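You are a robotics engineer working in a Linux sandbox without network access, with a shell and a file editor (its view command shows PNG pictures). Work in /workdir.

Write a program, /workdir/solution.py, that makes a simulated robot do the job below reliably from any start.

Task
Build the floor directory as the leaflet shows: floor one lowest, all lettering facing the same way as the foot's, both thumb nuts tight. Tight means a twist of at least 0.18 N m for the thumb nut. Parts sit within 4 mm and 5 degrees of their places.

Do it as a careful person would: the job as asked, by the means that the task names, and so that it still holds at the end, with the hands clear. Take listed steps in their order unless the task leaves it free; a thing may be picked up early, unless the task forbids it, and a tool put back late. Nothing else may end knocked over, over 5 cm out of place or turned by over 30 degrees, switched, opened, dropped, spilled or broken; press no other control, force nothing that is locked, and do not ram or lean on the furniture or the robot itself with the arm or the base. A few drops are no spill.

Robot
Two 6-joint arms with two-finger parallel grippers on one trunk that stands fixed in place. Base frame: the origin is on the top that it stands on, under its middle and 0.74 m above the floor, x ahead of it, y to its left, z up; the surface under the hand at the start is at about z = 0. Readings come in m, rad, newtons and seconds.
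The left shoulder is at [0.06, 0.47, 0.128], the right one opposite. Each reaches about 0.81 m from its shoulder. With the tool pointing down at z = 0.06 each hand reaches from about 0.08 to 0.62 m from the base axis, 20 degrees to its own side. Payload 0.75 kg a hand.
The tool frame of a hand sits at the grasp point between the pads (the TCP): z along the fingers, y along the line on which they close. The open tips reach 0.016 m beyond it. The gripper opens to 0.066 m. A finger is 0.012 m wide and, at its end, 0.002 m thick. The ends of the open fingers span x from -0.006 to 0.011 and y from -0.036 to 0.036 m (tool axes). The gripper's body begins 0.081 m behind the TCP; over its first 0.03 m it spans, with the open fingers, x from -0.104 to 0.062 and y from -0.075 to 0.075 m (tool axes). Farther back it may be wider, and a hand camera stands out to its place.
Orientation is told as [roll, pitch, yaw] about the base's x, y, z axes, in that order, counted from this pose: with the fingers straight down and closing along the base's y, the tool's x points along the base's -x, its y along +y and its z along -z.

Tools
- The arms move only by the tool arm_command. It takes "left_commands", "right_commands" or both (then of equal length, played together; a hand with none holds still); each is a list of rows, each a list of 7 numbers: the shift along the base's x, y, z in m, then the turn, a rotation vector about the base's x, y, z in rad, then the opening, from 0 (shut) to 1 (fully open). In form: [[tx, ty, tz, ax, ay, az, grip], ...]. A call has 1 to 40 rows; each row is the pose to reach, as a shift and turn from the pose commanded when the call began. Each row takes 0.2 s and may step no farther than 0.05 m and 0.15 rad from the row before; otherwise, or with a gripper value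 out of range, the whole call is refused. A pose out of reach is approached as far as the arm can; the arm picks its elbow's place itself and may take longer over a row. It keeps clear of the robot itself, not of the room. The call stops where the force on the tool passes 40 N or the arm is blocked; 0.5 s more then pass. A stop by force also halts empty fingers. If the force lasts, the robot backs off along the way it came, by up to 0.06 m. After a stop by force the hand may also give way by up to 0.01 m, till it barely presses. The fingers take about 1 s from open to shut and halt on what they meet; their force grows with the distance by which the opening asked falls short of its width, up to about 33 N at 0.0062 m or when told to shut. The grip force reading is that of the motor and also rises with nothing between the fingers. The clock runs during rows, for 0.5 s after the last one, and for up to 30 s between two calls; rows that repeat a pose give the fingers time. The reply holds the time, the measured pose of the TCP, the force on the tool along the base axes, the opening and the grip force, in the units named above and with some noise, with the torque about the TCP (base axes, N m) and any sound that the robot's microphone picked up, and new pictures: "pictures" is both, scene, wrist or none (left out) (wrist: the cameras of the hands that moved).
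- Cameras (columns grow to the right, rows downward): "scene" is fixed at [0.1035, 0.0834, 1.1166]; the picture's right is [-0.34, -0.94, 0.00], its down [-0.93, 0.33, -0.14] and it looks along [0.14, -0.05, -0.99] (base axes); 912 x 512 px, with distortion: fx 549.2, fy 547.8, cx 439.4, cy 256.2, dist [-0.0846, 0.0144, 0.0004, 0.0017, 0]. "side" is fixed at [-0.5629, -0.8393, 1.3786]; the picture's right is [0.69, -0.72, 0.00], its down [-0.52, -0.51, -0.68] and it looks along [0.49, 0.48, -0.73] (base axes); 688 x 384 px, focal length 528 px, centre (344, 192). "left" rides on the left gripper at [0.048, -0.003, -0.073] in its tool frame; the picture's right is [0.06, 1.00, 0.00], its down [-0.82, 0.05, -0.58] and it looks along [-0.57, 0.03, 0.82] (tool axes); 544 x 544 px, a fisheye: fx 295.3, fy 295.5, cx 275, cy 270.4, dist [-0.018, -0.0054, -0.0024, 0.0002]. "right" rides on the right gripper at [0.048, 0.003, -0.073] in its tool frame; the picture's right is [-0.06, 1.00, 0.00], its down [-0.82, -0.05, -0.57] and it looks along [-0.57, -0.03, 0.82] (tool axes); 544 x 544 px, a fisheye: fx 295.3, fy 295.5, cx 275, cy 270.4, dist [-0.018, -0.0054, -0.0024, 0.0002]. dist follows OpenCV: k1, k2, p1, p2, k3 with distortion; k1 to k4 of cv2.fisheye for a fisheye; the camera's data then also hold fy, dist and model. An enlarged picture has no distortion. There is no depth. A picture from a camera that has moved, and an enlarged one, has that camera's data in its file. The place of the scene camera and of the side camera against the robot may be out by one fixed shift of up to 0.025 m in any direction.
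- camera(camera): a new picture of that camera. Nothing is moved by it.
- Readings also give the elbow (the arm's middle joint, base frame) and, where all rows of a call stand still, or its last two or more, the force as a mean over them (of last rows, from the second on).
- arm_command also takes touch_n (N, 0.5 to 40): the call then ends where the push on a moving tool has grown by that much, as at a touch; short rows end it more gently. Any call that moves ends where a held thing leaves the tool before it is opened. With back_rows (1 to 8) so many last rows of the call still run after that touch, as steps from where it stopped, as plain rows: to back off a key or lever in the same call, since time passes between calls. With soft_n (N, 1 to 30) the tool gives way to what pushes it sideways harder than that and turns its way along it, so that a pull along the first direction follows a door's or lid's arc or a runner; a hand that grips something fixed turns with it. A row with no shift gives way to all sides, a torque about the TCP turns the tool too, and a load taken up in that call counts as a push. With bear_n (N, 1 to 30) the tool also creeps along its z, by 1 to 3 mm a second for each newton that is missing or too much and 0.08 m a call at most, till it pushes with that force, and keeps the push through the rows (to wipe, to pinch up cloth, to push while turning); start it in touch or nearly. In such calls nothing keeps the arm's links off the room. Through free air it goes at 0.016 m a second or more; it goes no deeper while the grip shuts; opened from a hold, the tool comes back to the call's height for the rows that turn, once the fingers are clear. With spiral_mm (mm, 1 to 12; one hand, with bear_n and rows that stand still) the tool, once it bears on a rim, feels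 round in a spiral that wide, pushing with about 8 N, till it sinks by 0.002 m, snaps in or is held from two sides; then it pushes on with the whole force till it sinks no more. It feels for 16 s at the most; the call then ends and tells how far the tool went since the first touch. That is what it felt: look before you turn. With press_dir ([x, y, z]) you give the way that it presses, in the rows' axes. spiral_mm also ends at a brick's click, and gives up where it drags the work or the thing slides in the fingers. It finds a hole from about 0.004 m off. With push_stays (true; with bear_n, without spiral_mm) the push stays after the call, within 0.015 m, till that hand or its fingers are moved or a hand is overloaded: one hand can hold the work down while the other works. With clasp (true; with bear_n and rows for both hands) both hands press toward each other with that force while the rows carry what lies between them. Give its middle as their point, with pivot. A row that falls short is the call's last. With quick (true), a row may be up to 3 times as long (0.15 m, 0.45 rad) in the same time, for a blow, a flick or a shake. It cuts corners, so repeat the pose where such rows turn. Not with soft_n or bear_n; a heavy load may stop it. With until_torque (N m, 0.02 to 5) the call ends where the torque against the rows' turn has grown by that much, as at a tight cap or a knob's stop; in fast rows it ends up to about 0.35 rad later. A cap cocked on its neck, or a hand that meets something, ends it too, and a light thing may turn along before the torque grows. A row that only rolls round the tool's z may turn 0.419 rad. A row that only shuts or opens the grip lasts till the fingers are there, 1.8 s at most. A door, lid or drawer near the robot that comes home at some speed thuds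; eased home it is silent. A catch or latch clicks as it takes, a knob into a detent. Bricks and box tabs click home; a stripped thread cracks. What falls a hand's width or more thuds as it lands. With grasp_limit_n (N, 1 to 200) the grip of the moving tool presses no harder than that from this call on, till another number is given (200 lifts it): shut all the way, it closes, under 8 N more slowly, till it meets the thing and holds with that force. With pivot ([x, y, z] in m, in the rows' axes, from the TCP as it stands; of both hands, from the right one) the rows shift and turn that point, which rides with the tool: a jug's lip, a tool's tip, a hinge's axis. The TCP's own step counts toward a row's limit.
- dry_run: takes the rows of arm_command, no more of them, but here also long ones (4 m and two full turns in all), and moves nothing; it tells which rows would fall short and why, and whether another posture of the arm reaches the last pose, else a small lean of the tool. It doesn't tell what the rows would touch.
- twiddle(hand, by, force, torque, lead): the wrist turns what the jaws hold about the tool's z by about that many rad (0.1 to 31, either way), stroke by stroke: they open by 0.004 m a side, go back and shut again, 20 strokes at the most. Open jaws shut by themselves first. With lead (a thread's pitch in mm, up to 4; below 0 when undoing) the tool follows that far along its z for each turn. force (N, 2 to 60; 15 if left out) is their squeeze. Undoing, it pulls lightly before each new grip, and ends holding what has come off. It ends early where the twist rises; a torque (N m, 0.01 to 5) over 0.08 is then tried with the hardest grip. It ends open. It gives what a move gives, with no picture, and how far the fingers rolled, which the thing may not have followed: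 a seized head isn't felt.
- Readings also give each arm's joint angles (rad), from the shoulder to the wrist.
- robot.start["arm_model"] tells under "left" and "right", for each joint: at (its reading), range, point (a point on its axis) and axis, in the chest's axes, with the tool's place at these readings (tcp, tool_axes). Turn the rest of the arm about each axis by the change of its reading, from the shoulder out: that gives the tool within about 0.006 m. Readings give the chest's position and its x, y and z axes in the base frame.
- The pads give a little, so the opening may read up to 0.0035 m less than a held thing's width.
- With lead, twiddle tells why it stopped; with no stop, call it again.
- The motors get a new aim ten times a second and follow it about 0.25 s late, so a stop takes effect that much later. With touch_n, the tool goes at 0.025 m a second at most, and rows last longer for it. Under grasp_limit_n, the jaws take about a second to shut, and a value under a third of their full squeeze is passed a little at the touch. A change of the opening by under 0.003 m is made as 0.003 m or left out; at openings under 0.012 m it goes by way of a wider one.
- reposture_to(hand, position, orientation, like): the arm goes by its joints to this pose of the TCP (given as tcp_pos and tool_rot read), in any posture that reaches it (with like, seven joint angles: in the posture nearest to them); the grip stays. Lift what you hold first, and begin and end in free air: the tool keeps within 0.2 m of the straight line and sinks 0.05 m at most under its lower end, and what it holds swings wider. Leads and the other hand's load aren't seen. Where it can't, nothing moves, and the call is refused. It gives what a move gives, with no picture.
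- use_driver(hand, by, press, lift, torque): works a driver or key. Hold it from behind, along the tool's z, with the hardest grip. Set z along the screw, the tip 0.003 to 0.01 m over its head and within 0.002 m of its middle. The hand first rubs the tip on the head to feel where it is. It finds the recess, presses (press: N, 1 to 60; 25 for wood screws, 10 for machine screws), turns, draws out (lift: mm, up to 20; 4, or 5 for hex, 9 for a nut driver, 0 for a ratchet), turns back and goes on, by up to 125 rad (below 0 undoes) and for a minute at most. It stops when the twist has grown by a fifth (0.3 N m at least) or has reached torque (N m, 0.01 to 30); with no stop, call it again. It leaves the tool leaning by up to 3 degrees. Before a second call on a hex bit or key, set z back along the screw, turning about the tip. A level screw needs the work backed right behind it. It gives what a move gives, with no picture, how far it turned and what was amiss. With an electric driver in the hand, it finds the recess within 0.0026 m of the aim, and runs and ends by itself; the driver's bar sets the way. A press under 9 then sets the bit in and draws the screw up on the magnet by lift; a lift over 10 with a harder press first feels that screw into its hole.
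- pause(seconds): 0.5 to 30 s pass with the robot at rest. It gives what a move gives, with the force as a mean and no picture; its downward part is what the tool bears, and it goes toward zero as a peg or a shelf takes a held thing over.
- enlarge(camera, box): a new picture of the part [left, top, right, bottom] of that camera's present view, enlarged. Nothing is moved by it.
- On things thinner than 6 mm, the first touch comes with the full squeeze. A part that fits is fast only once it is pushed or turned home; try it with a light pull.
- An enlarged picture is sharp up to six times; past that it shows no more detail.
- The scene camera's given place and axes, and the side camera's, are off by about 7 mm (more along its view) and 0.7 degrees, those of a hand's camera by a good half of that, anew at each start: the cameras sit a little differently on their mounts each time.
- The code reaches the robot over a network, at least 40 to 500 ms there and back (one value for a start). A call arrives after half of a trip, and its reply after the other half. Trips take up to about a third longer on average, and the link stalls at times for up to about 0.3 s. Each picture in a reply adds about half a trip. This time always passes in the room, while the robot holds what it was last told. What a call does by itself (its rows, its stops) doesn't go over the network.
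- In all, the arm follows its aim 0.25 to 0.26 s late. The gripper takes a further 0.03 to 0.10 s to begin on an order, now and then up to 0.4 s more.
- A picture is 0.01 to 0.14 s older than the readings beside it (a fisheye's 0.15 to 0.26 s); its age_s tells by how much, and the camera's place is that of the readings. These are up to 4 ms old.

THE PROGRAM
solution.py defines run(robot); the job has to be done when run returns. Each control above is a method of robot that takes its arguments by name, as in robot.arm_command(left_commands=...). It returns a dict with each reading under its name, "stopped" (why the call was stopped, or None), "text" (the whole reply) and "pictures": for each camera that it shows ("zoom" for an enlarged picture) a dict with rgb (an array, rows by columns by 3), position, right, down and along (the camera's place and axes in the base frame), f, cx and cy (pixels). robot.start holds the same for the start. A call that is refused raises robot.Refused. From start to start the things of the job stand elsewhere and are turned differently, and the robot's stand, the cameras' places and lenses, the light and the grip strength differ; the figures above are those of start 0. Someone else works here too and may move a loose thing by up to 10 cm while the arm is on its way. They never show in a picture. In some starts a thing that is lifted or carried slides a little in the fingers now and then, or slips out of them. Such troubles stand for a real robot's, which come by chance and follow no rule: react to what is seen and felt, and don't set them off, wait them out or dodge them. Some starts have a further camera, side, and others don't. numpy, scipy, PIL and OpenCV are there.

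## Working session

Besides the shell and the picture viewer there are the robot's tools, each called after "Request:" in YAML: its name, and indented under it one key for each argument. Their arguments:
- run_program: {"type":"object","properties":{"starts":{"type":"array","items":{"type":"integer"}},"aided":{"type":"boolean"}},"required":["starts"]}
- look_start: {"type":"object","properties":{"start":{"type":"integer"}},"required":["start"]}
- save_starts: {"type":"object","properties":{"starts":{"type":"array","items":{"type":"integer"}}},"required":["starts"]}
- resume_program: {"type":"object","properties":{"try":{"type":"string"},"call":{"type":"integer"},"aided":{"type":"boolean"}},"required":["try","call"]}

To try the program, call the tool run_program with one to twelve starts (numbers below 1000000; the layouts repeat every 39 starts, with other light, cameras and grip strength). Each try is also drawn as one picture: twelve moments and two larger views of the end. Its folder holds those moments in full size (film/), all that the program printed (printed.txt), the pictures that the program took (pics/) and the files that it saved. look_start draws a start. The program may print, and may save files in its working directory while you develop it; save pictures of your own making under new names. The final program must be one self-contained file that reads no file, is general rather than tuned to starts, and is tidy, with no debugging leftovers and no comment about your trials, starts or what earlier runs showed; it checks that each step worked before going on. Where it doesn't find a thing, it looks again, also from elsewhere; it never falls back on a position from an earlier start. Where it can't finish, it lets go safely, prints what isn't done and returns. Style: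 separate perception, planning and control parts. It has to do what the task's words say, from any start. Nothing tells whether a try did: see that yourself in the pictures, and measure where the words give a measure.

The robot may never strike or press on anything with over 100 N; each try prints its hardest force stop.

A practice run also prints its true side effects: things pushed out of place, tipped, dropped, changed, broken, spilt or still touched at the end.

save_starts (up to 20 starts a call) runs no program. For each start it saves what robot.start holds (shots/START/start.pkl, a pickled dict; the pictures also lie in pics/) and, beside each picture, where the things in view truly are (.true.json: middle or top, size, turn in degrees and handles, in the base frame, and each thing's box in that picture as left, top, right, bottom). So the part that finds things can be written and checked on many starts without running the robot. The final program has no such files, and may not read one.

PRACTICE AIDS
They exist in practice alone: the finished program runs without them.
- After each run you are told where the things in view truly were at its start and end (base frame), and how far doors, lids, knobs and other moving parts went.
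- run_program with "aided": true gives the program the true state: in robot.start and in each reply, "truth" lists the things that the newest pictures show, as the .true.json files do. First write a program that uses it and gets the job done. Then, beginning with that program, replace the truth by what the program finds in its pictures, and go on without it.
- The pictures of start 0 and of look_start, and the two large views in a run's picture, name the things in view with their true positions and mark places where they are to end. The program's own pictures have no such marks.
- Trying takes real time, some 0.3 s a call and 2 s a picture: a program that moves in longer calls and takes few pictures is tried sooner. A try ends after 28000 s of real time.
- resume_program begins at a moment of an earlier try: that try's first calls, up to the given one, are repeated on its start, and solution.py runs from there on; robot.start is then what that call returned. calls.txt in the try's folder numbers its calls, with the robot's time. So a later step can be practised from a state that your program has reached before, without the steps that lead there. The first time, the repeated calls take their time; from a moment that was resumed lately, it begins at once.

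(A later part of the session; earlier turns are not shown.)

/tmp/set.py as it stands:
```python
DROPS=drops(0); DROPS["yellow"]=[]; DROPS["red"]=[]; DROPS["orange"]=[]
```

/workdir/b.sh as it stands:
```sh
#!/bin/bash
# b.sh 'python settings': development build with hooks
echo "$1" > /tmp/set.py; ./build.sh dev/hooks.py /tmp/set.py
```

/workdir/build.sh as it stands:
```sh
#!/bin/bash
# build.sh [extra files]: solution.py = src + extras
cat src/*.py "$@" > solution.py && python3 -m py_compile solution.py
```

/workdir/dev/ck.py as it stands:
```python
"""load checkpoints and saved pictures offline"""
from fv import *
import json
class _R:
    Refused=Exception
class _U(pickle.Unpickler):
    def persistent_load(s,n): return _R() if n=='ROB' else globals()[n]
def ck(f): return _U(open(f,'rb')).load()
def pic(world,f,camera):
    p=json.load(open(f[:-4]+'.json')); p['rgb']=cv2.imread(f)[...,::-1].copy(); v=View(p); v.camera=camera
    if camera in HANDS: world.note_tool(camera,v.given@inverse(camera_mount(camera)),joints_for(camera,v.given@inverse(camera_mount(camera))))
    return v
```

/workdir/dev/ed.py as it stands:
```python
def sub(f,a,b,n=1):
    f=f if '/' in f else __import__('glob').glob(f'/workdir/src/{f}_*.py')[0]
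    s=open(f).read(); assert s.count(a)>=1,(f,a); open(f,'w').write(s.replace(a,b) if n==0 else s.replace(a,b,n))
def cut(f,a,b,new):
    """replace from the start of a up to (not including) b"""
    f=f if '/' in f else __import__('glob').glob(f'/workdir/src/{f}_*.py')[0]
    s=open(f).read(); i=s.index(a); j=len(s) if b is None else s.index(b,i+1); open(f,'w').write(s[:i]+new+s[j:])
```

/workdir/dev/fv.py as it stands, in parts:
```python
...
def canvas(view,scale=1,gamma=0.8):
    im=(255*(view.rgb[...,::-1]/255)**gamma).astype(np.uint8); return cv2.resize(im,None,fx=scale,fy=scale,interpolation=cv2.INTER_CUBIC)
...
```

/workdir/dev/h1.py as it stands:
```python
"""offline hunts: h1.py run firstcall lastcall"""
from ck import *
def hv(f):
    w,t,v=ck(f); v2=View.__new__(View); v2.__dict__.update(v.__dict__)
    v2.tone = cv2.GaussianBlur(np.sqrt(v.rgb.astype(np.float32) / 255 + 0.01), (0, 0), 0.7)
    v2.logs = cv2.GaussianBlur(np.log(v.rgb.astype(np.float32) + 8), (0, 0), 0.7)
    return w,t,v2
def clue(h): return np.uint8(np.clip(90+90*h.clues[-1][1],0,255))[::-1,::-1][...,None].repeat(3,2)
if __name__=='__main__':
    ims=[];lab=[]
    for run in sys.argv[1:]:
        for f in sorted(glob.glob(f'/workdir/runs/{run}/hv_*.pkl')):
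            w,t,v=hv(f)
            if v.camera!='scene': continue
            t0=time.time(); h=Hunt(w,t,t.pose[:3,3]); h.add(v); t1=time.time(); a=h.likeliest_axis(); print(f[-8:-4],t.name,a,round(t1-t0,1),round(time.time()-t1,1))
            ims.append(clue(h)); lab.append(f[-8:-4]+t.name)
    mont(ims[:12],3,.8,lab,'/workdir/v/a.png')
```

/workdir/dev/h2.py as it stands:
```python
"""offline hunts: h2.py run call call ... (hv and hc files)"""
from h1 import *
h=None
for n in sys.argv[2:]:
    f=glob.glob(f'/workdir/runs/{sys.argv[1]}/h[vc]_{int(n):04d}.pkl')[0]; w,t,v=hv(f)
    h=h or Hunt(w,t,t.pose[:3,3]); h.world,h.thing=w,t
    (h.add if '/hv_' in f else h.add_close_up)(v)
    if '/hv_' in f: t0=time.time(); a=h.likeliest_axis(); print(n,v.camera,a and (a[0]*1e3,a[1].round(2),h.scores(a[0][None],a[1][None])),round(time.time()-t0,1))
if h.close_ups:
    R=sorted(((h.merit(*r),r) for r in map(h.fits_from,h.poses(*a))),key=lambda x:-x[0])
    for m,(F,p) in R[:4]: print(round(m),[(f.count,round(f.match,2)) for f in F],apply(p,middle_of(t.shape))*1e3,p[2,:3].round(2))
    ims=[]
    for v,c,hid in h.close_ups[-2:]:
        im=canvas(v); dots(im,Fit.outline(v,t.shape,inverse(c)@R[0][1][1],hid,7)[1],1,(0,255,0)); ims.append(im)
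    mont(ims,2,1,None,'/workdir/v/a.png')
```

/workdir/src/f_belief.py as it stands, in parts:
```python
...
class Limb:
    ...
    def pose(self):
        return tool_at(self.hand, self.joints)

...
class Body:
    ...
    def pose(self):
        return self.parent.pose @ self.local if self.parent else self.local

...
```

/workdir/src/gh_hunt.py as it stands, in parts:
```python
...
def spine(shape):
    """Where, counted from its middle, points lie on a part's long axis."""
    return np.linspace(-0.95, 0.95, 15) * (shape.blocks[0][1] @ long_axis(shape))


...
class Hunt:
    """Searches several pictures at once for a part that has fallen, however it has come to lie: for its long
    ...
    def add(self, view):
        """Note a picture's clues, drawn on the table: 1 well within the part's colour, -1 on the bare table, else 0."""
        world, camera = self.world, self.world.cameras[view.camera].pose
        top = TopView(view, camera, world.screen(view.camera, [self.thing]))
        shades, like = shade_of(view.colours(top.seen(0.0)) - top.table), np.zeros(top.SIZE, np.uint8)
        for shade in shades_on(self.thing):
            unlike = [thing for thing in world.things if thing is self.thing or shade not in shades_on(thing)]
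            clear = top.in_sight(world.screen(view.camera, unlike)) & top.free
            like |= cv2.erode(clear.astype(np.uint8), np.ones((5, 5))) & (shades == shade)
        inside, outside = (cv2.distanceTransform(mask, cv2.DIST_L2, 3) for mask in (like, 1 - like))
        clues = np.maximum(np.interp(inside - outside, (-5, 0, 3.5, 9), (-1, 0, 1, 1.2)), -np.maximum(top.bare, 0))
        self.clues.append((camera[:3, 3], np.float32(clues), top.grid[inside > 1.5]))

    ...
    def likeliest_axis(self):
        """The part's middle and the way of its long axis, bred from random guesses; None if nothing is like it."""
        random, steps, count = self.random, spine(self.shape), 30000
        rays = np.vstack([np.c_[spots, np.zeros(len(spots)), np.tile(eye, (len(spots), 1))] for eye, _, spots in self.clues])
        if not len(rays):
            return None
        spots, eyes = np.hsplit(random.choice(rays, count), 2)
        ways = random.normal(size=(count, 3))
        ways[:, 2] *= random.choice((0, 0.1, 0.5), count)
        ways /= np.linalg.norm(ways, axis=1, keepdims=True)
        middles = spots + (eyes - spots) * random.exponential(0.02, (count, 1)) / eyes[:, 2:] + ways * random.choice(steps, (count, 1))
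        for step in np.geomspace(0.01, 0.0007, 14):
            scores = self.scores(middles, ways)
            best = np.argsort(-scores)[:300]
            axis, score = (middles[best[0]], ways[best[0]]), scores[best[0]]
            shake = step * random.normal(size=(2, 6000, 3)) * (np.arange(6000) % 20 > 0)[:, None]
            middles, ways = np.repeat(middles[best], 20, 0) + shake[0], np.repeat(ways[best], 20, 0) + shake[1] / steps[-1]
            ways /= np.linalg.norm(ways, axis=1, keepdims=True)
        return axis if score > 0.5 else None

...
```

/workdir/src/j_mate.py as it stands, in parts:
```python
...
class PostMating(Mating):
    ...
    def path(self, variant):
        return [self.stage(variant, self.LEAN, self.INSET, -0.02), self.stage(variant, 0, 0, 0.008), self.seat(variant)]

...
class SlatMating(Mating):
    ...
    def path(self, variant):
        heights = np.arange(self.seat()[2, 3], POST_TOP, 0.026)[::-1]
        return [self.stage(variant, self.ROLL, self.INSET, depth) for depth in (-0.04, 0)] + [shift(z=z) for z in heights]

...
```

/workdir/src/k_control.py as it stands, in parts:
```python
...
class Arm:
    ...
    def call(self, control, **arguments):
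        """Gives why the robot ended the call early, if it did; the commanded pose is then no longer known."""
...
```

View /workdir/v/a.png

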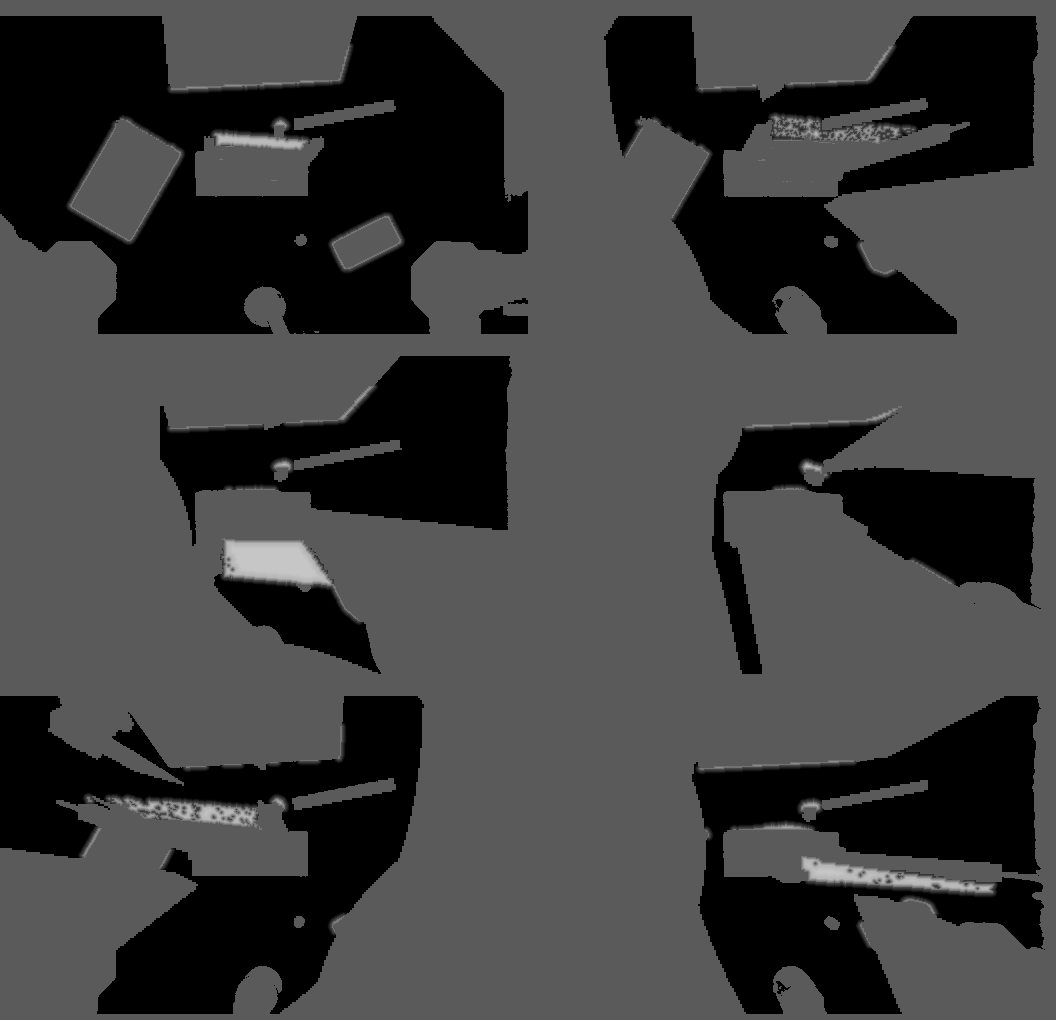

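```bash
cd /workdir && python3 - <<'E'
import sys; sys.path.insert(0,'dev')
from ed import *
sub('gh','''        middles = spots + (eyes - spots) * random.exponential(0.02, (count, 1)) / eyes[:, 2:] + ways * random.choice(steps, (count, 1))
''','''        heights = random.uniform(size=(count, 1)) * random.choice((0.02, 0.06, 0.26), (count, 1))
        middles = spots + (eyes - spots) * heights / eyes[:, 2:] + ways * random.choice(steps, (count, 1))
''')
sub('gh','''        inside, outside = (cv2''','''        like = cv2.medianBlur(like, 3)
        inside, outside = (cv2''')
sub('gh','''count = self.random, spine(self.shape), 30000''','''count = self.random, spine(self.shape), 45000''')
E
./build.sh; cd dev; python3 h2.py 030_start140 872 877 879 882 885 887 890; ls ../runs/029_start*/h[vc]_*.pkl | xargs -n1 | sed 's/.*runs.//' | tr '\n' ' '
```

```text
029_start113/hc_0082.pkl 029_start113/hc_0085.pkl 029_start113/hc_0090.pkl 029_start113/hc_0093.pkl 029_start113/hc_0098.pkl 029_start113/hc_0101.pkl 029_start113/hc_0106.pkl 029_start113/hc_0109.pkl 029_start113/hc_0114.pkl 029_start113/hc_0117.pkl 029_start113/hc_0122.pkl 029_start113/hc_0125.pkl 029_start113/hc_0130.pkl 029_start113/hc_0133.pkl 029_start113/hc_0138.pkl 029_start113/hc_0141.pkl 029_start113/hc_0146.pkl 029_start113/hc_0149.pkl 029_start113/hc_0154.pkl 029_start113/hc_0157.pkl 029_start113/hc_0162.pkl 029_start113/hc_0165.pkl 029_start113/hc_0170.pkl 029_start113/hc_0173.pkl 029_start113/hc_0178.pkl 029_start113/hc_0181.pkl 029_start113/hc_0186.pkl 029_start113/hc_0189.pkl 029_start113/hc_0194.pkl 029_start113/hc_0197.pkl 029_start113/hc_0202.pkl 029_start113/hc_0205.pkl 029_start113/hc_0210.pkl 029_start113/hc_0213.pkl 029_start113/hc_0218.pkl 029_start113/hc_0221.pkl 029_start113/hc_0237.pkl 029_start113/hc_0240.pkl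 029_start113/hc_0245.pkl 029_start113/hc_0248.pkl 029_start113/hc_0253.pkl 029_start113/hc_0256.pkl 029_start113/hc_0261.pkl 029_start113/hc_0264.pkl 029_start113/hc_0269.pkl 029_start113/hc_0272.pkl 029_start113/hc_0277.pkl 029_start113/hc_0280.pkl 029_start113/hc_0285.pkl 029_start113/hc_0288.pkl 029_start113/hc_0293.pkl 029_start113/hc_0296.pkl 029_start113/hc_0301.pkl 029_start113/hc_0304.pkl 029_start113/hc_0309.pkl 029_start113/hc_0312.pkl 029_start113/hc_0325.pkl 029_start113/hc_0328.pkl 029_start113/hc_0333.pkl 029_start113/hc_0336.pkl 029_start113/hc_0341.pkl 029_start113/hc_0344.pkl 029_start113/hc_0349.pkl 029_start113/hc_0352.pkl 029_start113/hc_0357.pkl 029_start113/hc_0360.pkl 029_start113/hc_0365.pkl 029_start113/hc_0368.pkl 029_start113/hc_0373.pkl 029_start113/hc_0376.pkl 029_start113/hc_0381.pkl 029_start113/hc_0384.pkl 029_start113/hc_0389.pkl 029_start113/hc_0392.pkl 029_start113/hc_0397.pkl 029_start113/hc_0400.pkl 029_start113/hc_0405.pkl 029_start113/hc_0408.pkl 029_start113/hc_0413.pkl 029_start113/hc_0416.pkl 029_start113/hc_0421.pkl 029_start113/hc_0424.pkl 029_start113/hc_0429.pkl 029_start113/hc_0432.pkl 029_start113/hc_0437.pkl 029_start113/hc_0440.pkl 029_start113/hc_0445.pkl 029_start113/hc_0448.pkl 029_start113/hc_0453.pkl 029_start113/hc_0456.pkl 029_start113/hc_0461.pkl 029_start113/hc_0464.pkl 029_start113/hc_0474.pkl 029_start113/hc_0477.pkl 029_start113/hc_0482.pkl 029_start113/hc_0485.pkl 029_start113/hc_0490.pkl 029_start113/hc_0493.pkl 029_start113/hc_0498.pkl 029_start113/hc_0501.pkl 029_start113/hc_0506.pkl 029_start113/hc_0509.pkl 029_start113/hc_0514.pkl 029_start113/hc_0517.pkl 029_start113/hc_0522.pkl 029_start113/hc_0525.pkl 029_start113/hc_0530.pkl 029_start113/hc_0533.pkl 029_start113/hc_0538.pkl 029_start113/hc_0541.pkl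 029_start113/hc_0546.pkl 029_start113/hc_0549.pkl 029_start113/hc_0554.pkl 029_start113/hc_0557.pkl 029_start113/hc_0563.pkl 029_start113/hc_0566.pkl 029_start113/hc_0571.pkl 029_start113/hc_0574.pkl 029_start113/hc_0579.pkl 029_start113/hc_0582.pkl 029_start113/hc_0587.pkl 029_start113/hc_0590.pkl 029_start113/hc_0595.pkl 029_start113/hc_0598.pkl 029_start113/hc_0603.pkl 029_start113/hc_0606.pkl 029_start113/hc_0611.pkl 029_start113/hc_0614.pkl 029_start113/hc_0624.pkl 029_start113/hc_0627.pkl 029_start113/hc_0632.pkl 029_start113/hc_0635.pkl 029_start113/hc_0640.pkl 029_start113/hc_0643.pkl 029_start113/hc_0648.pkl 029_start113/hc_0651.pkl 029_start113/hc_0656.pkl 029_start113/hc_0659.pkl 029_start113/hc_0664.pkl 029_start113/hc_0667.pkl 029_start113/hc_0672.pkl 029_start113/hc_0675.pkl 029_start113/hc_0680.pkl 029_start113/hc_0683.pkl 029_start113/hc_0688.pkl 029_start113/hc_0691.pkl 029_start113/hc_0696.pkl 029_start113/hc_0699.pkl 029_start113/hc_0704.pkl 029_start113/hc_0707.pkl 029_start113/hc_0713.pkl 029_start113/hc_0716.pkl 029_start113/hc_0721.pkl 029_start113/hc_0724.pkl 029_start113/hc_0729.pkl 029_start113/hc_0732.pkl 029_start113/hc_0737.pkl 029_start113/hc_0740.pkl 029_start113/hc_0745.pkl 029_start113/hc_0748.pkl 029_start113/hc_0753.pkl 029_start113/hc_0756.pkl 029_start113/hc_0761.pkl 029_start113/hc_0764.pkl 029_start113/hc_0774.pkl 029_start113/hc_0777.pkl 029_start113/hc_0782.pkl 029_start113/hc_0785.pkl 029_start113/hc_0790.pkl 029_start113/hc_0793.pkl 029_start113/hc_0798.pkl 029_start113/hc_0801.pkl 029_start113/hc_0806.pkl 029_start113/hc_0809.pkl 029_start113/hc_0814.pkl 029_start113/hc_0817.pkl 029_start113/hc_0822.pkl 029_start113/hc_0825.pkl 029_start113/hc_0830.pkl 029_start113/hc_0833.pkl 029_start113/hc_0838.pkl 029_start113/hc_0841.pkl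 029_start113/hc_0846.pkl 029_start113/hc_0849.pkl 029_start113/hc_0854.pkl 029_start113/hc_0857.pkl 029_start113/hc_0863.pkl 029_start113/hc_0866.pkl 029_start113/hc_0871.pkl 029_start113/hc_0874.pkl 029_start113/hc_0879.pkl 029_start113/hc_0882.pkl 029_start113/hc_0887.pkl 029_start113/hc_0890.pkl 029_start113/hc_0895.pkl 029_start113/hc_0898.pkl 029_start113/hc_0903.pkl 029_start113/hc_0906.pkl 029_start113/hc_0911.pkl 029_start113/hc_0914.pkl 029_start113/hv_0079.pkl 029_start113/hv_0081.pkl 029_start113/hv_0084.pkl 029_start113/hv_0087.pkl 029_start113/hv_0089.pkl 029_start113/hv_0092.pkl 029_start113/hv_0095.pkl 029_start113/hv_0097.pkl 029_start113/hv_0100.pkl 029_start113/hv_0103.pkl 029_start113/hv_0105.pkl 029_start113/hv_0108.pkl 029_start113/hv_0111.pkl 029_start113/hv_0113.pkl 029_start113/hv_0116.pkl 029_start113/hv_0119.pkl 029_start113/hv_0121.pkl 029_start113/hv_0124.pkl 029_start113/hv_0127.pkl 029_start113/hv_0129.pkl 029_start113/hv_0132.pkl 029_start113/hv_0135.pkl 029_start113/hv_0137.pkl 029_start113/hv_0140.pkl 029_start113/hv_0143.pkl 029_start113/hv_0145.pkl 029_start113/hv_0148.pkl 029_start113/hv_0151.pkl 029_start113/hv_0153.pkl 029_start113/hv_0156.pkl 029_start113/hv_0159.pkl 029_start113/hv_0161.pkl 029_start113/hv_0164.pkl 029_start113/hv_0167.pkl 029_start113/hv_0169.pkl 029_start113/hv_0172.pkl 029_start113/hv_0175.pkl 029_start113/hv_0177.pkl 029_start113/hv_0180.pkl 029_start113/hv_0183.pkl 029_start113/hv_0185.pkl 029_start113/hv_0188.pkl 029_start113/hv_0191.pkl 029_start113/hv_0193.pkl 029_start113/hv_0196.pkl 029_start113/hv_0199.pkl 029_start113/hv_0201.pkl 029_start113/hv_0204.pkl 029_start113/hv_0207.pkl 029_start113/hv_0209.pkl 029_start113/hv_0212.pkl 029_start113/hv_0215.pkl 029_start113/hv_0217.pkl 029_start113/hv_0220.pkl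 029_start113/hv_0234.pkl 029_start113/hv_0236.pkl 029_start113/hv_0239.pkl 029_start113/hv_0242.pkl 029_start113/hv_0244.pkl 029_start113/hv_0247.pkl 029_start113/hv_0250.pkl 029_start113/hv_0252.pkl 029_start113/hv_0255.pkl 029_start113/hv_0258.pkl 029_start113/hv_0260.pkl 029_start113/hv_0263.pkl 029_start113/hv_0266.pkl 029_start113/hv_0268.pkl 029_start113/hv_0271.pkl 029_start113/hv_0274.pkl 029_start113/hv_0276.pkl 029_start113/hv_0279.pkl 029_start113/hv_0282.pkl 029_start113/hv_0284.pkl 029_start113/hv_0287.pkl 029_start113/hv_0290.pkl 029_start113/hv_0292.pkl 029_start113/hv_0295.pkl 029_start113/hv_0298.pkl 029_start113/hv_0300.pkl 029_start113/hv_0303.pkl 029_start113/hv_0306.pkl 029_start113/hv_0308.pkl 029_start113/hv_0311.pkl 029_start113/hv_0322.pkl 029_start113/hv_0324.pkl 029_start113/hv_0327.pkl 029_start113/hv_0330.pkl 029_start113/hv_0332.pkl 029_start113/hv_0335.pkl 029_start113/hv_0338.pkl 029_start113/hv_0340.pkl 029_start113/hv_0343.pkl 029_start113/hv_0346.pkl 029_start113/hv_0348.pkl 029_start113/hv_0351.pkl 029_start113/hv_0354.pkl 029_start113/hv_0356.pkl 029_start113/hv_0359.pkl 029_start113/hv_0362.pkl 029_start113/hv_0364.pkl 029_start113/hv_0367.pkl 029_start113/hv_0370.pkl 029_start113/hv_0372.pkl 029_start113/hv_0375.pkl 029_start113/hv_0378.pkl 029_start113/hv_0380.pkl 029_start113/hv_0383.pkl 029_start113/hv_0386.pkl 029_start113/hv_0388.pkl 029_start113/hv_0391.pkl 029_start113/hv_0394.pkl 029_start113/hv_0396.pkl 029_start113/hv_0399.pkl 029_start113/hv_0402.pkl 029_start113/hv_0404.pkl 029_start113/hv_0407.pkl 029_start113/hv_0410.pkl 029_start113/hv_0412.pkl 029_start113/hv_0415.pkl 029_start113/hv_0418.pkl 029_start113/hv_0420.pkl 029_start113/hv_0423.pkl 029_start113/hv_0426.pkl 029_start113/hv_0428.pkl 029_start113/hv_0431.pkl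 029_start113/hv_0434.pkl 029_start113/hv_0436.pkl 029_start113/hv_0439.pkl 029_start113/hv_0442.pkl 029_start113/hv_0444.pkl 029_start113/hv_0447.pkl 029_start113/hv_0450.pkl 029_start113/hv_0452.pkl 029_start113/hv_0455.pkl 029_start113/hv_0458.pkl 029_start113/hv_0460.pkl 029_start113/hv_0463.pkl 029_start113/hv_0471.pkl 029_start113/hv_0473.pkl 029_start113/hv_0476.pkl 029_start113/hv_0479.pkl 029_start113/hv_0481.pkl 029_start113/hv_0484.pkl 029_start113/hv_0487.pkl 029_start113/hv_0489.pkl 029_start113/hv_0492.pkl 029_start113/hv_0495.pkl 029_start113/hv_0497.pkl 029_start113/hv_0500.pkl 029_start113/hv_0503.pkl 029_start113/hv_0505.pkl 029_start113/hv_0508.pkl 029_start113/hv_0511.pkl 029_start113/hv_0513.pkl 029_start113/hv_0516.pkl 029_start113/hv_0519.pkl 029_start113/hv_0521.pkl 029_start113/hv_0524.pkl 029_start113/hv_0527.pkl 029_start113/hv_0529.pkl 029_start113/hv_0532.pkl 029_start113/hv_0535.pkl 029_start113/hv_0537.pkl 029_start113/hv_0540.pkl 029_start113/hv_0543.pkl 029_start113/hv_0545.pkl 029_start113/hv_0548.pkl 029_start113/hv_0551.pkl 029_start113/hv_0553.pkl 029_start113/hv_0556.pkl 029_start113/hv_0560.pkl 029_start113/hv_0562.pkl 029_start113/hv_0565.pkl 029_start113/hv_0568.pkl 029_start113/hv_0570.pkl 029_start113/hv_0573.pkl 029_start113/hv_0576.pkl 029_start113/hv_0578.pkl 029_start113/hv_0581.pkl 029_start113/hv_0584.pkl 029_start113/hv_0586.pkl 029_start113/hv_0589.pkl 029_start113/hv_0592.pkl 029_start113/hv_0594.pkl 029_start113/hv_0597.pkl 029_start113/hv_0600.pkl 029_start113/hv_0602.pkl 029_start113/hv_0605.pkl 029_start113/hv_0608.pkl 029_start113/hv_0610.pkl 029_start113/hv_0613.pkl 029_start113/hv_0621.pkl 029_start113/hv_0623.pkl 029_start113/hv_0626.pkl 029_start113/hv_0629.pkl 029_start113/hv_0631.pkl 029_start113/hv_0634.pkl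 029_start113/hv_0637.pkl 029_start113/hv_0639.pkl 029_start113/hv_0642.pkl 029_start113/hv_0645.pkl 029_start113/hv_0647.pkl 029_start113/hv_0650.pkl 029_start113/hv_0653.pkl 029_start113/hv_0655.pkl 029_start113/hv_0658.pkl 029_start113/hv_0661.pkl 029_start113/hv_0663.pkl 029_start113/hv_0666.pkl 029_start113/hv_0669.pkl 029_start113/hv_0671.pkl 029_start113/hv_0674.pkl 029_start113/hv_0677.pkl 029_start113/hv_0679.pkl 029_start113/hv_0682.pkl 029_start113/hv_0685.pkl 029_start113/hv_0687.pkl 029_start113/hv_0690.pkl 029_start113/hv_0693.pkl 029_start113/hv_0695.pkl 029_start113/hv_0698.pkl 029_start113/hv_0701.pkl 029_start113/hv_0703.pkl 029_start113/hv_0706.pkl 029_start113/hv_0710.pkl 029_start113/hv_0712.pkl 029_start113/hv_0715.pkl 029_start113/hv_0718.pkl 029_start113/hv_0720.pkl 029_start113/hv_0723.pkl 029_start113/hv_0726.pkl 029_start113/hv_0728.pkl 029_start113/hv_0731.pkl 029_start113/hv_0734.pkl 029_start113/hv_0736.pkl 029_start113/hv_0739.pkl 029_start113/hv_0742.pkl 029_start113/hv_0744.pkl 029_start113/hv_0747.pkl 029_start113/hv_0750.pkl 029_start113/hv_0752.pkl 029_start113/hv_0755.pkl 029_start113/hv_0758.pkl 029_start113/hv_0760.pkl 029_start113/hv_0763.pkl 029_start113/hv_0771.pkl 029_start113/hv_0773.pkl 029_start113/hv_0776.pkl 029_start113/hv_0779.pkl 029_start113/hv_0781.pkl 029_start113/hv_0784.pkl 029_start113/hv_0787.pkl 029_start113/hv_0789.pkl 029_start113/hv_0792.pkl 029_start113/hv_0795.pkl 029_start113/hv_0797.pkl 029_start113/hv_0800.pkl 029_start113/hv_0803.pkl 029_start113/hv_0805.pkl 029_start113/hv_0808.pkl 029_start113/hv_0811.pkl 029_start113/hv_0813.pkl 029_start113/hv_0816.pkl 029_start113/hv_0819.pkl 029_start113/hv_0821.pkl 029_start113/hv_0824.pkl 029_start113/hv_0827.pkl 029_start113/hv_0829.pkl 029_start113/hv_0832.pkl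 029_start113/hv_0835.pkl 029_start113/hv_0837.pkl 029_start113/hv_0840.pkl 029_start113/hv_0843.pkl 029_start113/hv_0845.pkl 029_start113/hv_0848.pkl 029_start113/hv_0851.pkl 029_start113/hv_0853.pkl 029_start113/hv_0856.pkl 029_start113/hv_0860.pkl 029_start113/hv_0862.pkl 029_start113/hv_0865.pkl 029_start113/hv_0868.pkl 029_start113/hv_0870.pkl 029_start113/hv_0873.pkl 029_start113/hv_0876.pkl 029_start113/hv_0878.pkl 029_start113/hv_0881.pkl 029_start113/hv_0884.pkl 029_start113/hv_0886.pkl 029_start113/hv_0889.pkl 029_start113/hv_0892.pkl 029_start113/hv_0894.pkl 029_start113/hv_0897.pkl 029_start113/hv_0900.pkl 029_start113/hv_0902.pkl 029_start113/hv_0905.pkl 029_start113/hv_0908.pkl 029_start113/hv_0910.pkl 029_start113/hv_0913.pkl 029_start140/hc_0077.pkl 029_start140/hc_0080.pkl 029_start140/hc_0085.pkl 029_start140/hc_0088.pkl 029_start140/hc_0093.pkl 029_start140/hc_0096.pkl 029_start140/hc_0101.pkl 029_start140/hc_0104.pkl 029_start140/hc_0109.pkl 029_start140/hc_0112.pkl 029_start140/hc_0117.pkl 029_start140/hc_0120.pkl 029_start140/hc_0125.pkl 029_start140/hc_0128.pkl 029_start140/hc_0133.pkl 029_start140/hc_0136.pkl 029_start140/hc_0141.pkl 029_start140/hc_0144.pkl 029_start140/hc_0149.pkl 029_start140/hc_0152.pkl 029_start140/hc_0157.pkl 029_start140/hc_0160.pkl 029_start140/hc_0165.pkl 029_start140/hc_0168.pkl 029_start140/hc_0173.pkl 029_start140/hc_0176.pkl 029_start140/hc_0181.pkl 029_start140/hc_0184.pkl 029_start140/hc_0189.pkl 029_start140/hc_0192.pkl 029_start140/hc_0197.pkl 029_start140/hc_0200.pkl 029_start140/hc_0205.pkl 029_start140/hc_0208.pkl 029_start140/hc_0213.pkl 029_start140/hc_0216.pkl 029_start140/hc_0229.pkl 029_start140/hc_0232.pkl 029_start140/hc_0237.pkl 029_start140/hc_0240.pkl 029_start140/hc_0245.pkl 029_start140/hc_0248.pkl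 029_start140/hc_0327.pkl 029_start140/hc_0330.pkl 029_start140/hc_0335.pkl 029_start140/hc_0339.pkl 029_start140/hc_0344.pkl 029_start140/hc_0347.pkl 029_start140/hc_0352.pkl 029_start140/hc_0355.pkl 029_start140/hc_0360.pkl 029_start140/hc_0363.pkl 029_start140/hc_0489.pkl 029_start140/hc_0492.pkl 029_start140/hc_0593.pkl 029_start140/hc_0596.pkl 029_start140/hv_0074.pkl 029_start140/hv_0076.pkl 029_start140/hv_0079.pkl 029_start140/hv_0082.pkl 029_start140/hv_0084.pkl 029_start140/hv_0087.pkl 029_start140/hv_0090.pkl 029_start140/hv_0092.pkl 029_start140/hv_0095.pkl 029_start140/hv_0098.pkl 029_start140/hv_0100.pkl 029_start140/hv_0103.pkl 029_start140/hv_0106.pkl 029_start140/hv_0108.pkl 029_start140/hv_0111.pkl 029_start140/hv_0114.pkl 029_start140/hv_0116.pkl 029_start140/hv_0119.pkl 029_start140/hv_0122.pkl 029_start140/hv_0124.pkl 029_start140/hv_0127.pkl 029_start140/hv_0130.pkl 029_start140/hv_0132.pkl 029_start140/hv_0135.pkl 029_start140/hv_0138.pkl 029_start140/hv_0140.pkl 029_start140/hv_0143.pkl 029_start140/hv_0146.pkl 029_start140/hv_0148.pkl 029_start140/hv_0151.pkl 029_start140/hv_0154.pkl 029_start140/hv_0156.pkl 029_start140/hv_0159.pkl 029_start140/hv_0162.pkl 029_start140/hv_0164.pkl 029_start140/hv_0167.pkl 029_start140/hv_0170.pkl 029_start140/hv_0172.pkl 029_start140/hv_0175.pkl 029_start140/hv_0178.pkl 029_start140/hv_0180.pkl 029_start140/hv_0183.pkl 029_start140/hv_0186.pkl 029_start140/hv_0188.pkl 029_start140/hv_0191.pkl 029_start140/hv_0194.pkl 029_start140/hv_0196.pkl 029_start140/hv_0199.pkl 029_start140/hv_0202.pkl 029_start140/hv_0204.pkl 029_start140/hv_0207.pkl 029_start140/hv_0210.pkl 029_start140/hv_0212.pkl 029_start140/hv_0215.pkl 029_start140/hv_0226.pkl 029_start140/hv_0228.pkl 029_start140/hv_0231.pkl 029_start140/hv_0234.pkl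 029_start140/hv_0236.pkl 029_start140/hv_0239.pkl 029_start140/hv_0242.pkl 029_start140/hv_0244.pkl 029_start140/hv_0247.pkl 029_start140/hv_0324.pkl 029_start140/hv_0326.pkl 029_start140/hv_0329.pkl 029_start140/hv_0332.pkl 029_start140/hv_0334.pkl 029_start140/hv_0338.pkl 029_start140/hv_0341.pkl 029_start140/hv_0343.pkl 029_start140/hv_0346.pkl 029_start140/hv_0349.pkl 029_start140/hv_0351.pkl 029_start140/hv_0354.pkl 029_start140/hv_0357.pkl 029_start140/hv_0359.pkl 029_start140/hv_0362.pkl 029_start140/hv_0484.pkl 029_start140/hv_0486.pkl 029_start140/hv_0488.pkl 029_start140/hv_0491.pkl 029_start140/hv_0590.pkl 029_start140/hv_0592.pkl 029_start140/hv_0595.pkl Traceback (most recent call last):
  File "/workdir/dev/h2.py", line 8, in <module>
    if '/hv_' in f: t0=time.time(); a=h.likeliest_axis(); print(n,v.camera,a and (a[0]*1e3,a[1].round(2),h.scores(a[0][None],a[1][None])),round(time.time()-t0,1))
                                      ~~~~~~~~~~~~~~~~^^
  File "/workdir/src/gh_hunt.py", line 98, in likeliest_axis
    scores = self.scores(middles, ways)
  File "/workdir/src/gh_hunt.py", line 80, in scores
    scores += weight * cv2.remap(clues, cells[..., 1], cells[..., 0], cv2.INTER_LINEAR).mean(1)
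                       ~~~~~~~~~^^^^^^^^^^^^^^^^^^^^^^^^^^^^^^^^^^^^^^^^^^^^^^^^^^^^^^^
cv2.error: OpenCV(4.12.0) /io/opencv/modules/imgproc/src/imgwarp.cpp:1713: error: (-215:Assertion failed) dst.cols < SHRT_MAX && dst.rows < SHRT_MAX && src.cols < SHRT_MAX && src.rows < SHRT_MAX in function 'remap'
```

```bash
cd /workdir && sed -i 's/spine(self.shape), 45000/spine(self.shape), 32000/' src/gh_hunt.py && ./build.sh; cd dev; python3 h2.py 030_start140 872 877 879 882 885 887 890; echo; python3 h2.py 029_start140 484 486 488 489 491 492; echo;  python3 h2.py 029_start140 324 326 329 332 | tail -5; echo; python3 h2.py 029_start140 74 76 79 | tail -3; python3 h2.py 029_start113 79 81 84 | tail -3; grep -h "TRACKED True" ../runs/029_start1*/log.txt | cut -c1-200
```

```text
872 scene (array([412.5613,   9.0757,   3.3802]), array([0.07, 1.  , 0.  ]), array([1.0675])) 2.0
877 left (array([343.1419,  26.7197, 188.4515]), array([-0.14,  0.88,  0.46]), array([1.2786])) 2.1
879 left (array([341.4021,  27.1215, 192.787 ]), array([ 0.11, -0.92, -0.38]), array([1.6386])) 2.2
882 left (array([341.1252,  27.3504, 193.1443]), array([-0.11,  0.92,  0.38]), array([1.6379])) 2.4
885 right (array([340.7464,  29.8283, 195.9385]), array([-0.1 ,  0.92,  0.38]), array([2.2303])) 2.4
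887 left (array([328.3208,  26.6802, 220.0707]), array([-0.13, -0.99, -0.07]), array([2.6682])) 2.6
890 left (array([328.2553,  26.6706, 220.2542]), array([0.13, 0.99, 0.06]), array([2.6678])) 2.6

484 scene None 0.0
486 left (array([417.6816,  42.7556,   3.0947]), array([0.18, 0.98, 0.  ]), array([0.7406])) 2.0
488 left (array([414.9202,  40.9864,   5.75  ]), array([ 0.21,  0.98, -0.01]), array([1.0523])) 2.1
491 left (array([415.2953,  42.2387,   6.2788]), array([-0.2 , -0.98,  0.02]), array([1.7403])) 2.2
146 [(173, 0.99), (140, 0.98)] [421.8976  37.4614   3.2532] [0. 1. 0.]
145 [(174, 0.98), (139, 0.98)] [421.9347  37.4586   3.262 ] [ 0.    1.   -0.01]
143 [(173, 0.99), (140, 0.99)] [421.8418  37.5019   3.3678] [0.   1.   0.03]
130 [(174, 0.98), (140, 0.98)] [421.7337  37.2497   3.1131] [0.01 1.   0.05]

324 scene None 1.8
326 right None 1.9
329 right None 2.0
332 right (array([ 265.0807, -177.0855,   34.4503]), array([0.56, 0.79, 0.24]), array([1.0351])) 2.1

74 scene None 1.8
76 right None 1.9
79 right None 2.0
79 scene None 2.0
81 left None 2.1
84 left None 1.9
 312  824.6  TRACKED True first post [625.8 558.4  12.8] up [-1.0, 0.08, 0.02] yaw 75 []
 248  543.9  TRACKED True first post [ 273.8 -152.4   35.8] up [0.98, 0.01, -0.21] yaw -121 [('grooved post', [269.0, -162.0, 30.0], [20.0, 20.0, 233.0], -124.0)]
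 363  760.9  TRACKED True second post [ 275.8 -173.9   39.9] up [1.0, 0.01, -0.08] yaw -113 [('grooved post', [272.0, -183.0, 40.0], [20.0, 20.0, 233.0], -90.0)]
 492  993.6  TRACKED True orange [422.   37.9   3.5] up [-0.0, -1.0, -0.01] yaw -102 [('floor slat', [420.0, 39.0, 3.0], [208.0, 6.0, 26.0], -102.0)]
 596 1173.8  TRACKED True yellow [299.5  26.9  11.1] up [0.01, 0.79, -0.62] yaw -92 [('floor slat', [292.0, 28.0, 11.0], [208.0, 6.0, 26.0], -92.0), ('sign foot', [330.0, 30.0, 18.0], [280.0, 110.0, 3
```

```bash
cd /workdir/dev && cat h1.py; cat > h3.py <<'E'
"""h3.py run call...: picture + clue map"""
from h1 import *
ims=[]
for n in sys.argv[2:]:
    w,t,v=hv(f'/workdir/runs/{sys.argv[1]}/hv_{int(n):04d}.pkl'); h=Hunt(w,t,t.pose[:3,3]); h.add(v)
    c=cv2.cvtColor(np.uint8(np.clip(90+90*h.clues[-1][1],0,255))[::-1,::-1],cv2.COLOR_GRAY2BGR)
    im=canvas(v); im=cv2.resize(im,(int(im.shape[1]*340/im.shape[0]),340)); im=np.pad(im,((0,0),(0,606-im.shape[1]),(0,0)))
    ims.append(np.hstack([im,c]))
cv2.imwrite('/workdir/v/a.png',np.vstack(ims))
E
python3 h3.py 029_start140 74 76 324 326
```

```text
"""offline hunts: h1.py run firstcall lastcall"""
from ck import *
def hv(f):
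    w,t,v=ck(f); v2=View.__new__(View); v2.__dict__.update(v.__dict__)
    v2.tone = cv2.GaussianBlur(np.sqrt(v.rgb.astype(np.float32) / 255 + 0.01), (0, 0), 0.7)
    v2.logs = cv2.GaussianBlur(np.log(v.rgb.astype(np.float32) + 8), (0, 0), 0.7)
    return w,t,v2
def clue(h): return np.uint8(np.clip(90+90*h.clues[-1][1],0,255))[::-1,::-1][...,None].repeat(3,2)
if __name__=='__main__':
    ims=[];lab=[]
    for run in sys.argv[1:]:
        for f in sorted(glob.glob(f'/workdir/runs/{run}/hv_*.pkl')):
            w,t,v=hv(f)
            if v.camera!='scene': continue
            t0=time.time(); h=Hunt(w,t,t.pose[:3,3]); h.add(v); t1=time.time(); a=h.likeliest_axis(); print(f[-8:-4],t.name,a,round(t1-t0,1),round(time.time()-t1,1))
            ims.append(clue(h)); lab.append(f[-8:-4]+t.name)
    mont(ims[:12],3,.8,lab,'/workdir/v/a.png')
```

View /workdir/v/a.png

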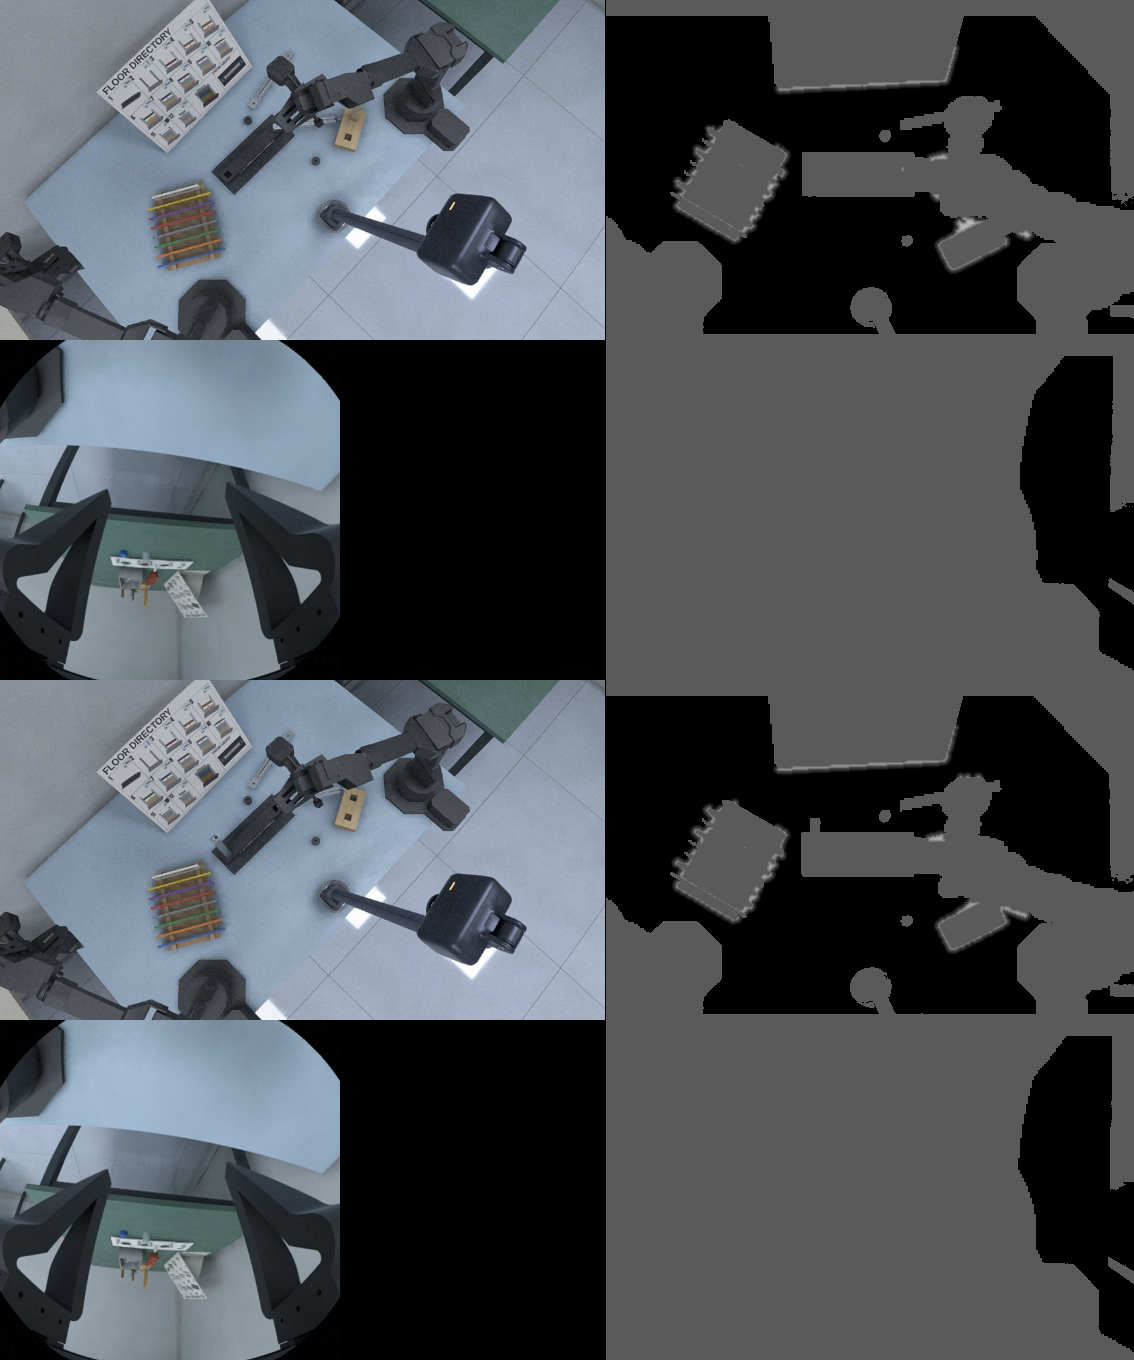

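```bash
cd /workdir && sed -i 's/_wrap(Hunt,.add.,None,_added); Recovery.SPOTS=\[\]/_wrap(Hunt,"add",None,_added); START=int((os.path.basename(os.getcwd())+"_start0").split("_")[1][5:])/' dev/hooks.py && grep -n "START=" dev/hooks.py | cut -c1-150 && ./b.sh 'Recovery.SPOTS=Recovery.SPOTS[::3]; DROPS=drops(0,PARTS[9:]) if START==140 else {}'
```

```text
109:_wrap(Hunt,"add",None,_added); START=int((os.path.basename(os.getcwd())+"_start0").split("_")[1][5:])
```

Request:
resume_program:
  try: "runs/030_start140"
  call: 854
  aided: true

```text
start 140: the program ran to its end; ended at 2336 s after 391 calls; force stops 0; side effects: none; picture: runs/031_start140/film.png
truly, at the start (base frame, m): grooved post middle [0.143, -0.218, 0.123], turned -153.0 degrees; grooved post middle [0.175, -0.28, 0.123], turned -63.0 degrees; top rail middle [0.478, -0.199, 0.01], turned 102.0 degrees; floor slat middle [0.327, 0.337, 0.019], turned -120.0 degrees; floor slat middle [0.249, 0.382, 0.019], turned -120.0 degrees; floor slat middle [0.379, 0.307, 0.019], turned -120.0 degrees; floor slat middle [0.275, 0.367, 0.019], turned -120.0 degrees; floor slat middle [0.223, 0.397, 0.019], turned -120.0 degrees; floor slat middle [0.353, 0.322, 0.019], turned -120.0 degrees; floor slat middle [0.301, 0.352, 0.019], turned -120.0 degrees; welcome plate middle [0.405, 0.292, 0.029], turned -120.0 degrees; thumb nut middle [0.424, -0.036, 0.009], turned 149.0 degrees; thumb nut middle [0.164, -0.092, 0.009], turned 123.0 degrees; slat holder middle [0.314, 0.345, 0.007], turned -120.0 degrees; post holder middle [0.159, -0.249, 0.015], turned -63.0 degrees
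truly, at the end (base frame, m): grooved post middle [0.33, 0.138, 0.125], turned -91.0 degrees; grooved post middle [0.33, -0.078, 0.125], turned 90.0 degrees; top rail middle [0.329, 0.029, 0.23], turned 90.0 degrees; floor slat middle [0.33, 0.029, 0.049], turned -90.0 degrees; floor slat middle [0.33, 0.03, 0.075], turned -90.0 degrees; floor slat middle [0.33, 0.03, 0.101], turned -90.0 degrees; floor slat middle [0.33, 0.031, 0.127], turned -90.0 degrees; floor slat middle [0.33, 0.03, 0.153], turned -90.0 degrees; floor slat middle [0.33, 0.03, 0.179], turned -90.0 degrees; floor slat middle [0.33, 0.03, 0.205], turned -90.0 degrees; welcome plate middle [0.403, 0.295, 0.028], turned -120.0 degrees; thumb nut middle [0.512, -0.042, 0.013], turned -39.0 degrees; thumb nut middle [0.33, 0.138, 0.238], turned -159.0 degrees; sign foot middle [0.33, 0.03, 0.018], turned -90.0 degrees; post holder middle [0.158, -0.25, 0.015], turned -63.0 degrees; slat holder middle [0.315, 0.344, 0.007], turned -120.0 degrees
; recover  854 + - - + DROP rail retry rail; ; recover the rail is not where it should be 972 on foot DROP first nut retry first nut; ; recover the first nut is not where it should be 1005 on foot DROP second nut retry second nut; ; recover the second nut is not where it should be 1155 + drag ; recover the second nut is not where it should be 1182 - - - - - - - FAILED RuntimeError('the second nut is nowhere to be seen')
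done ['first nut'] 1245 2335
```

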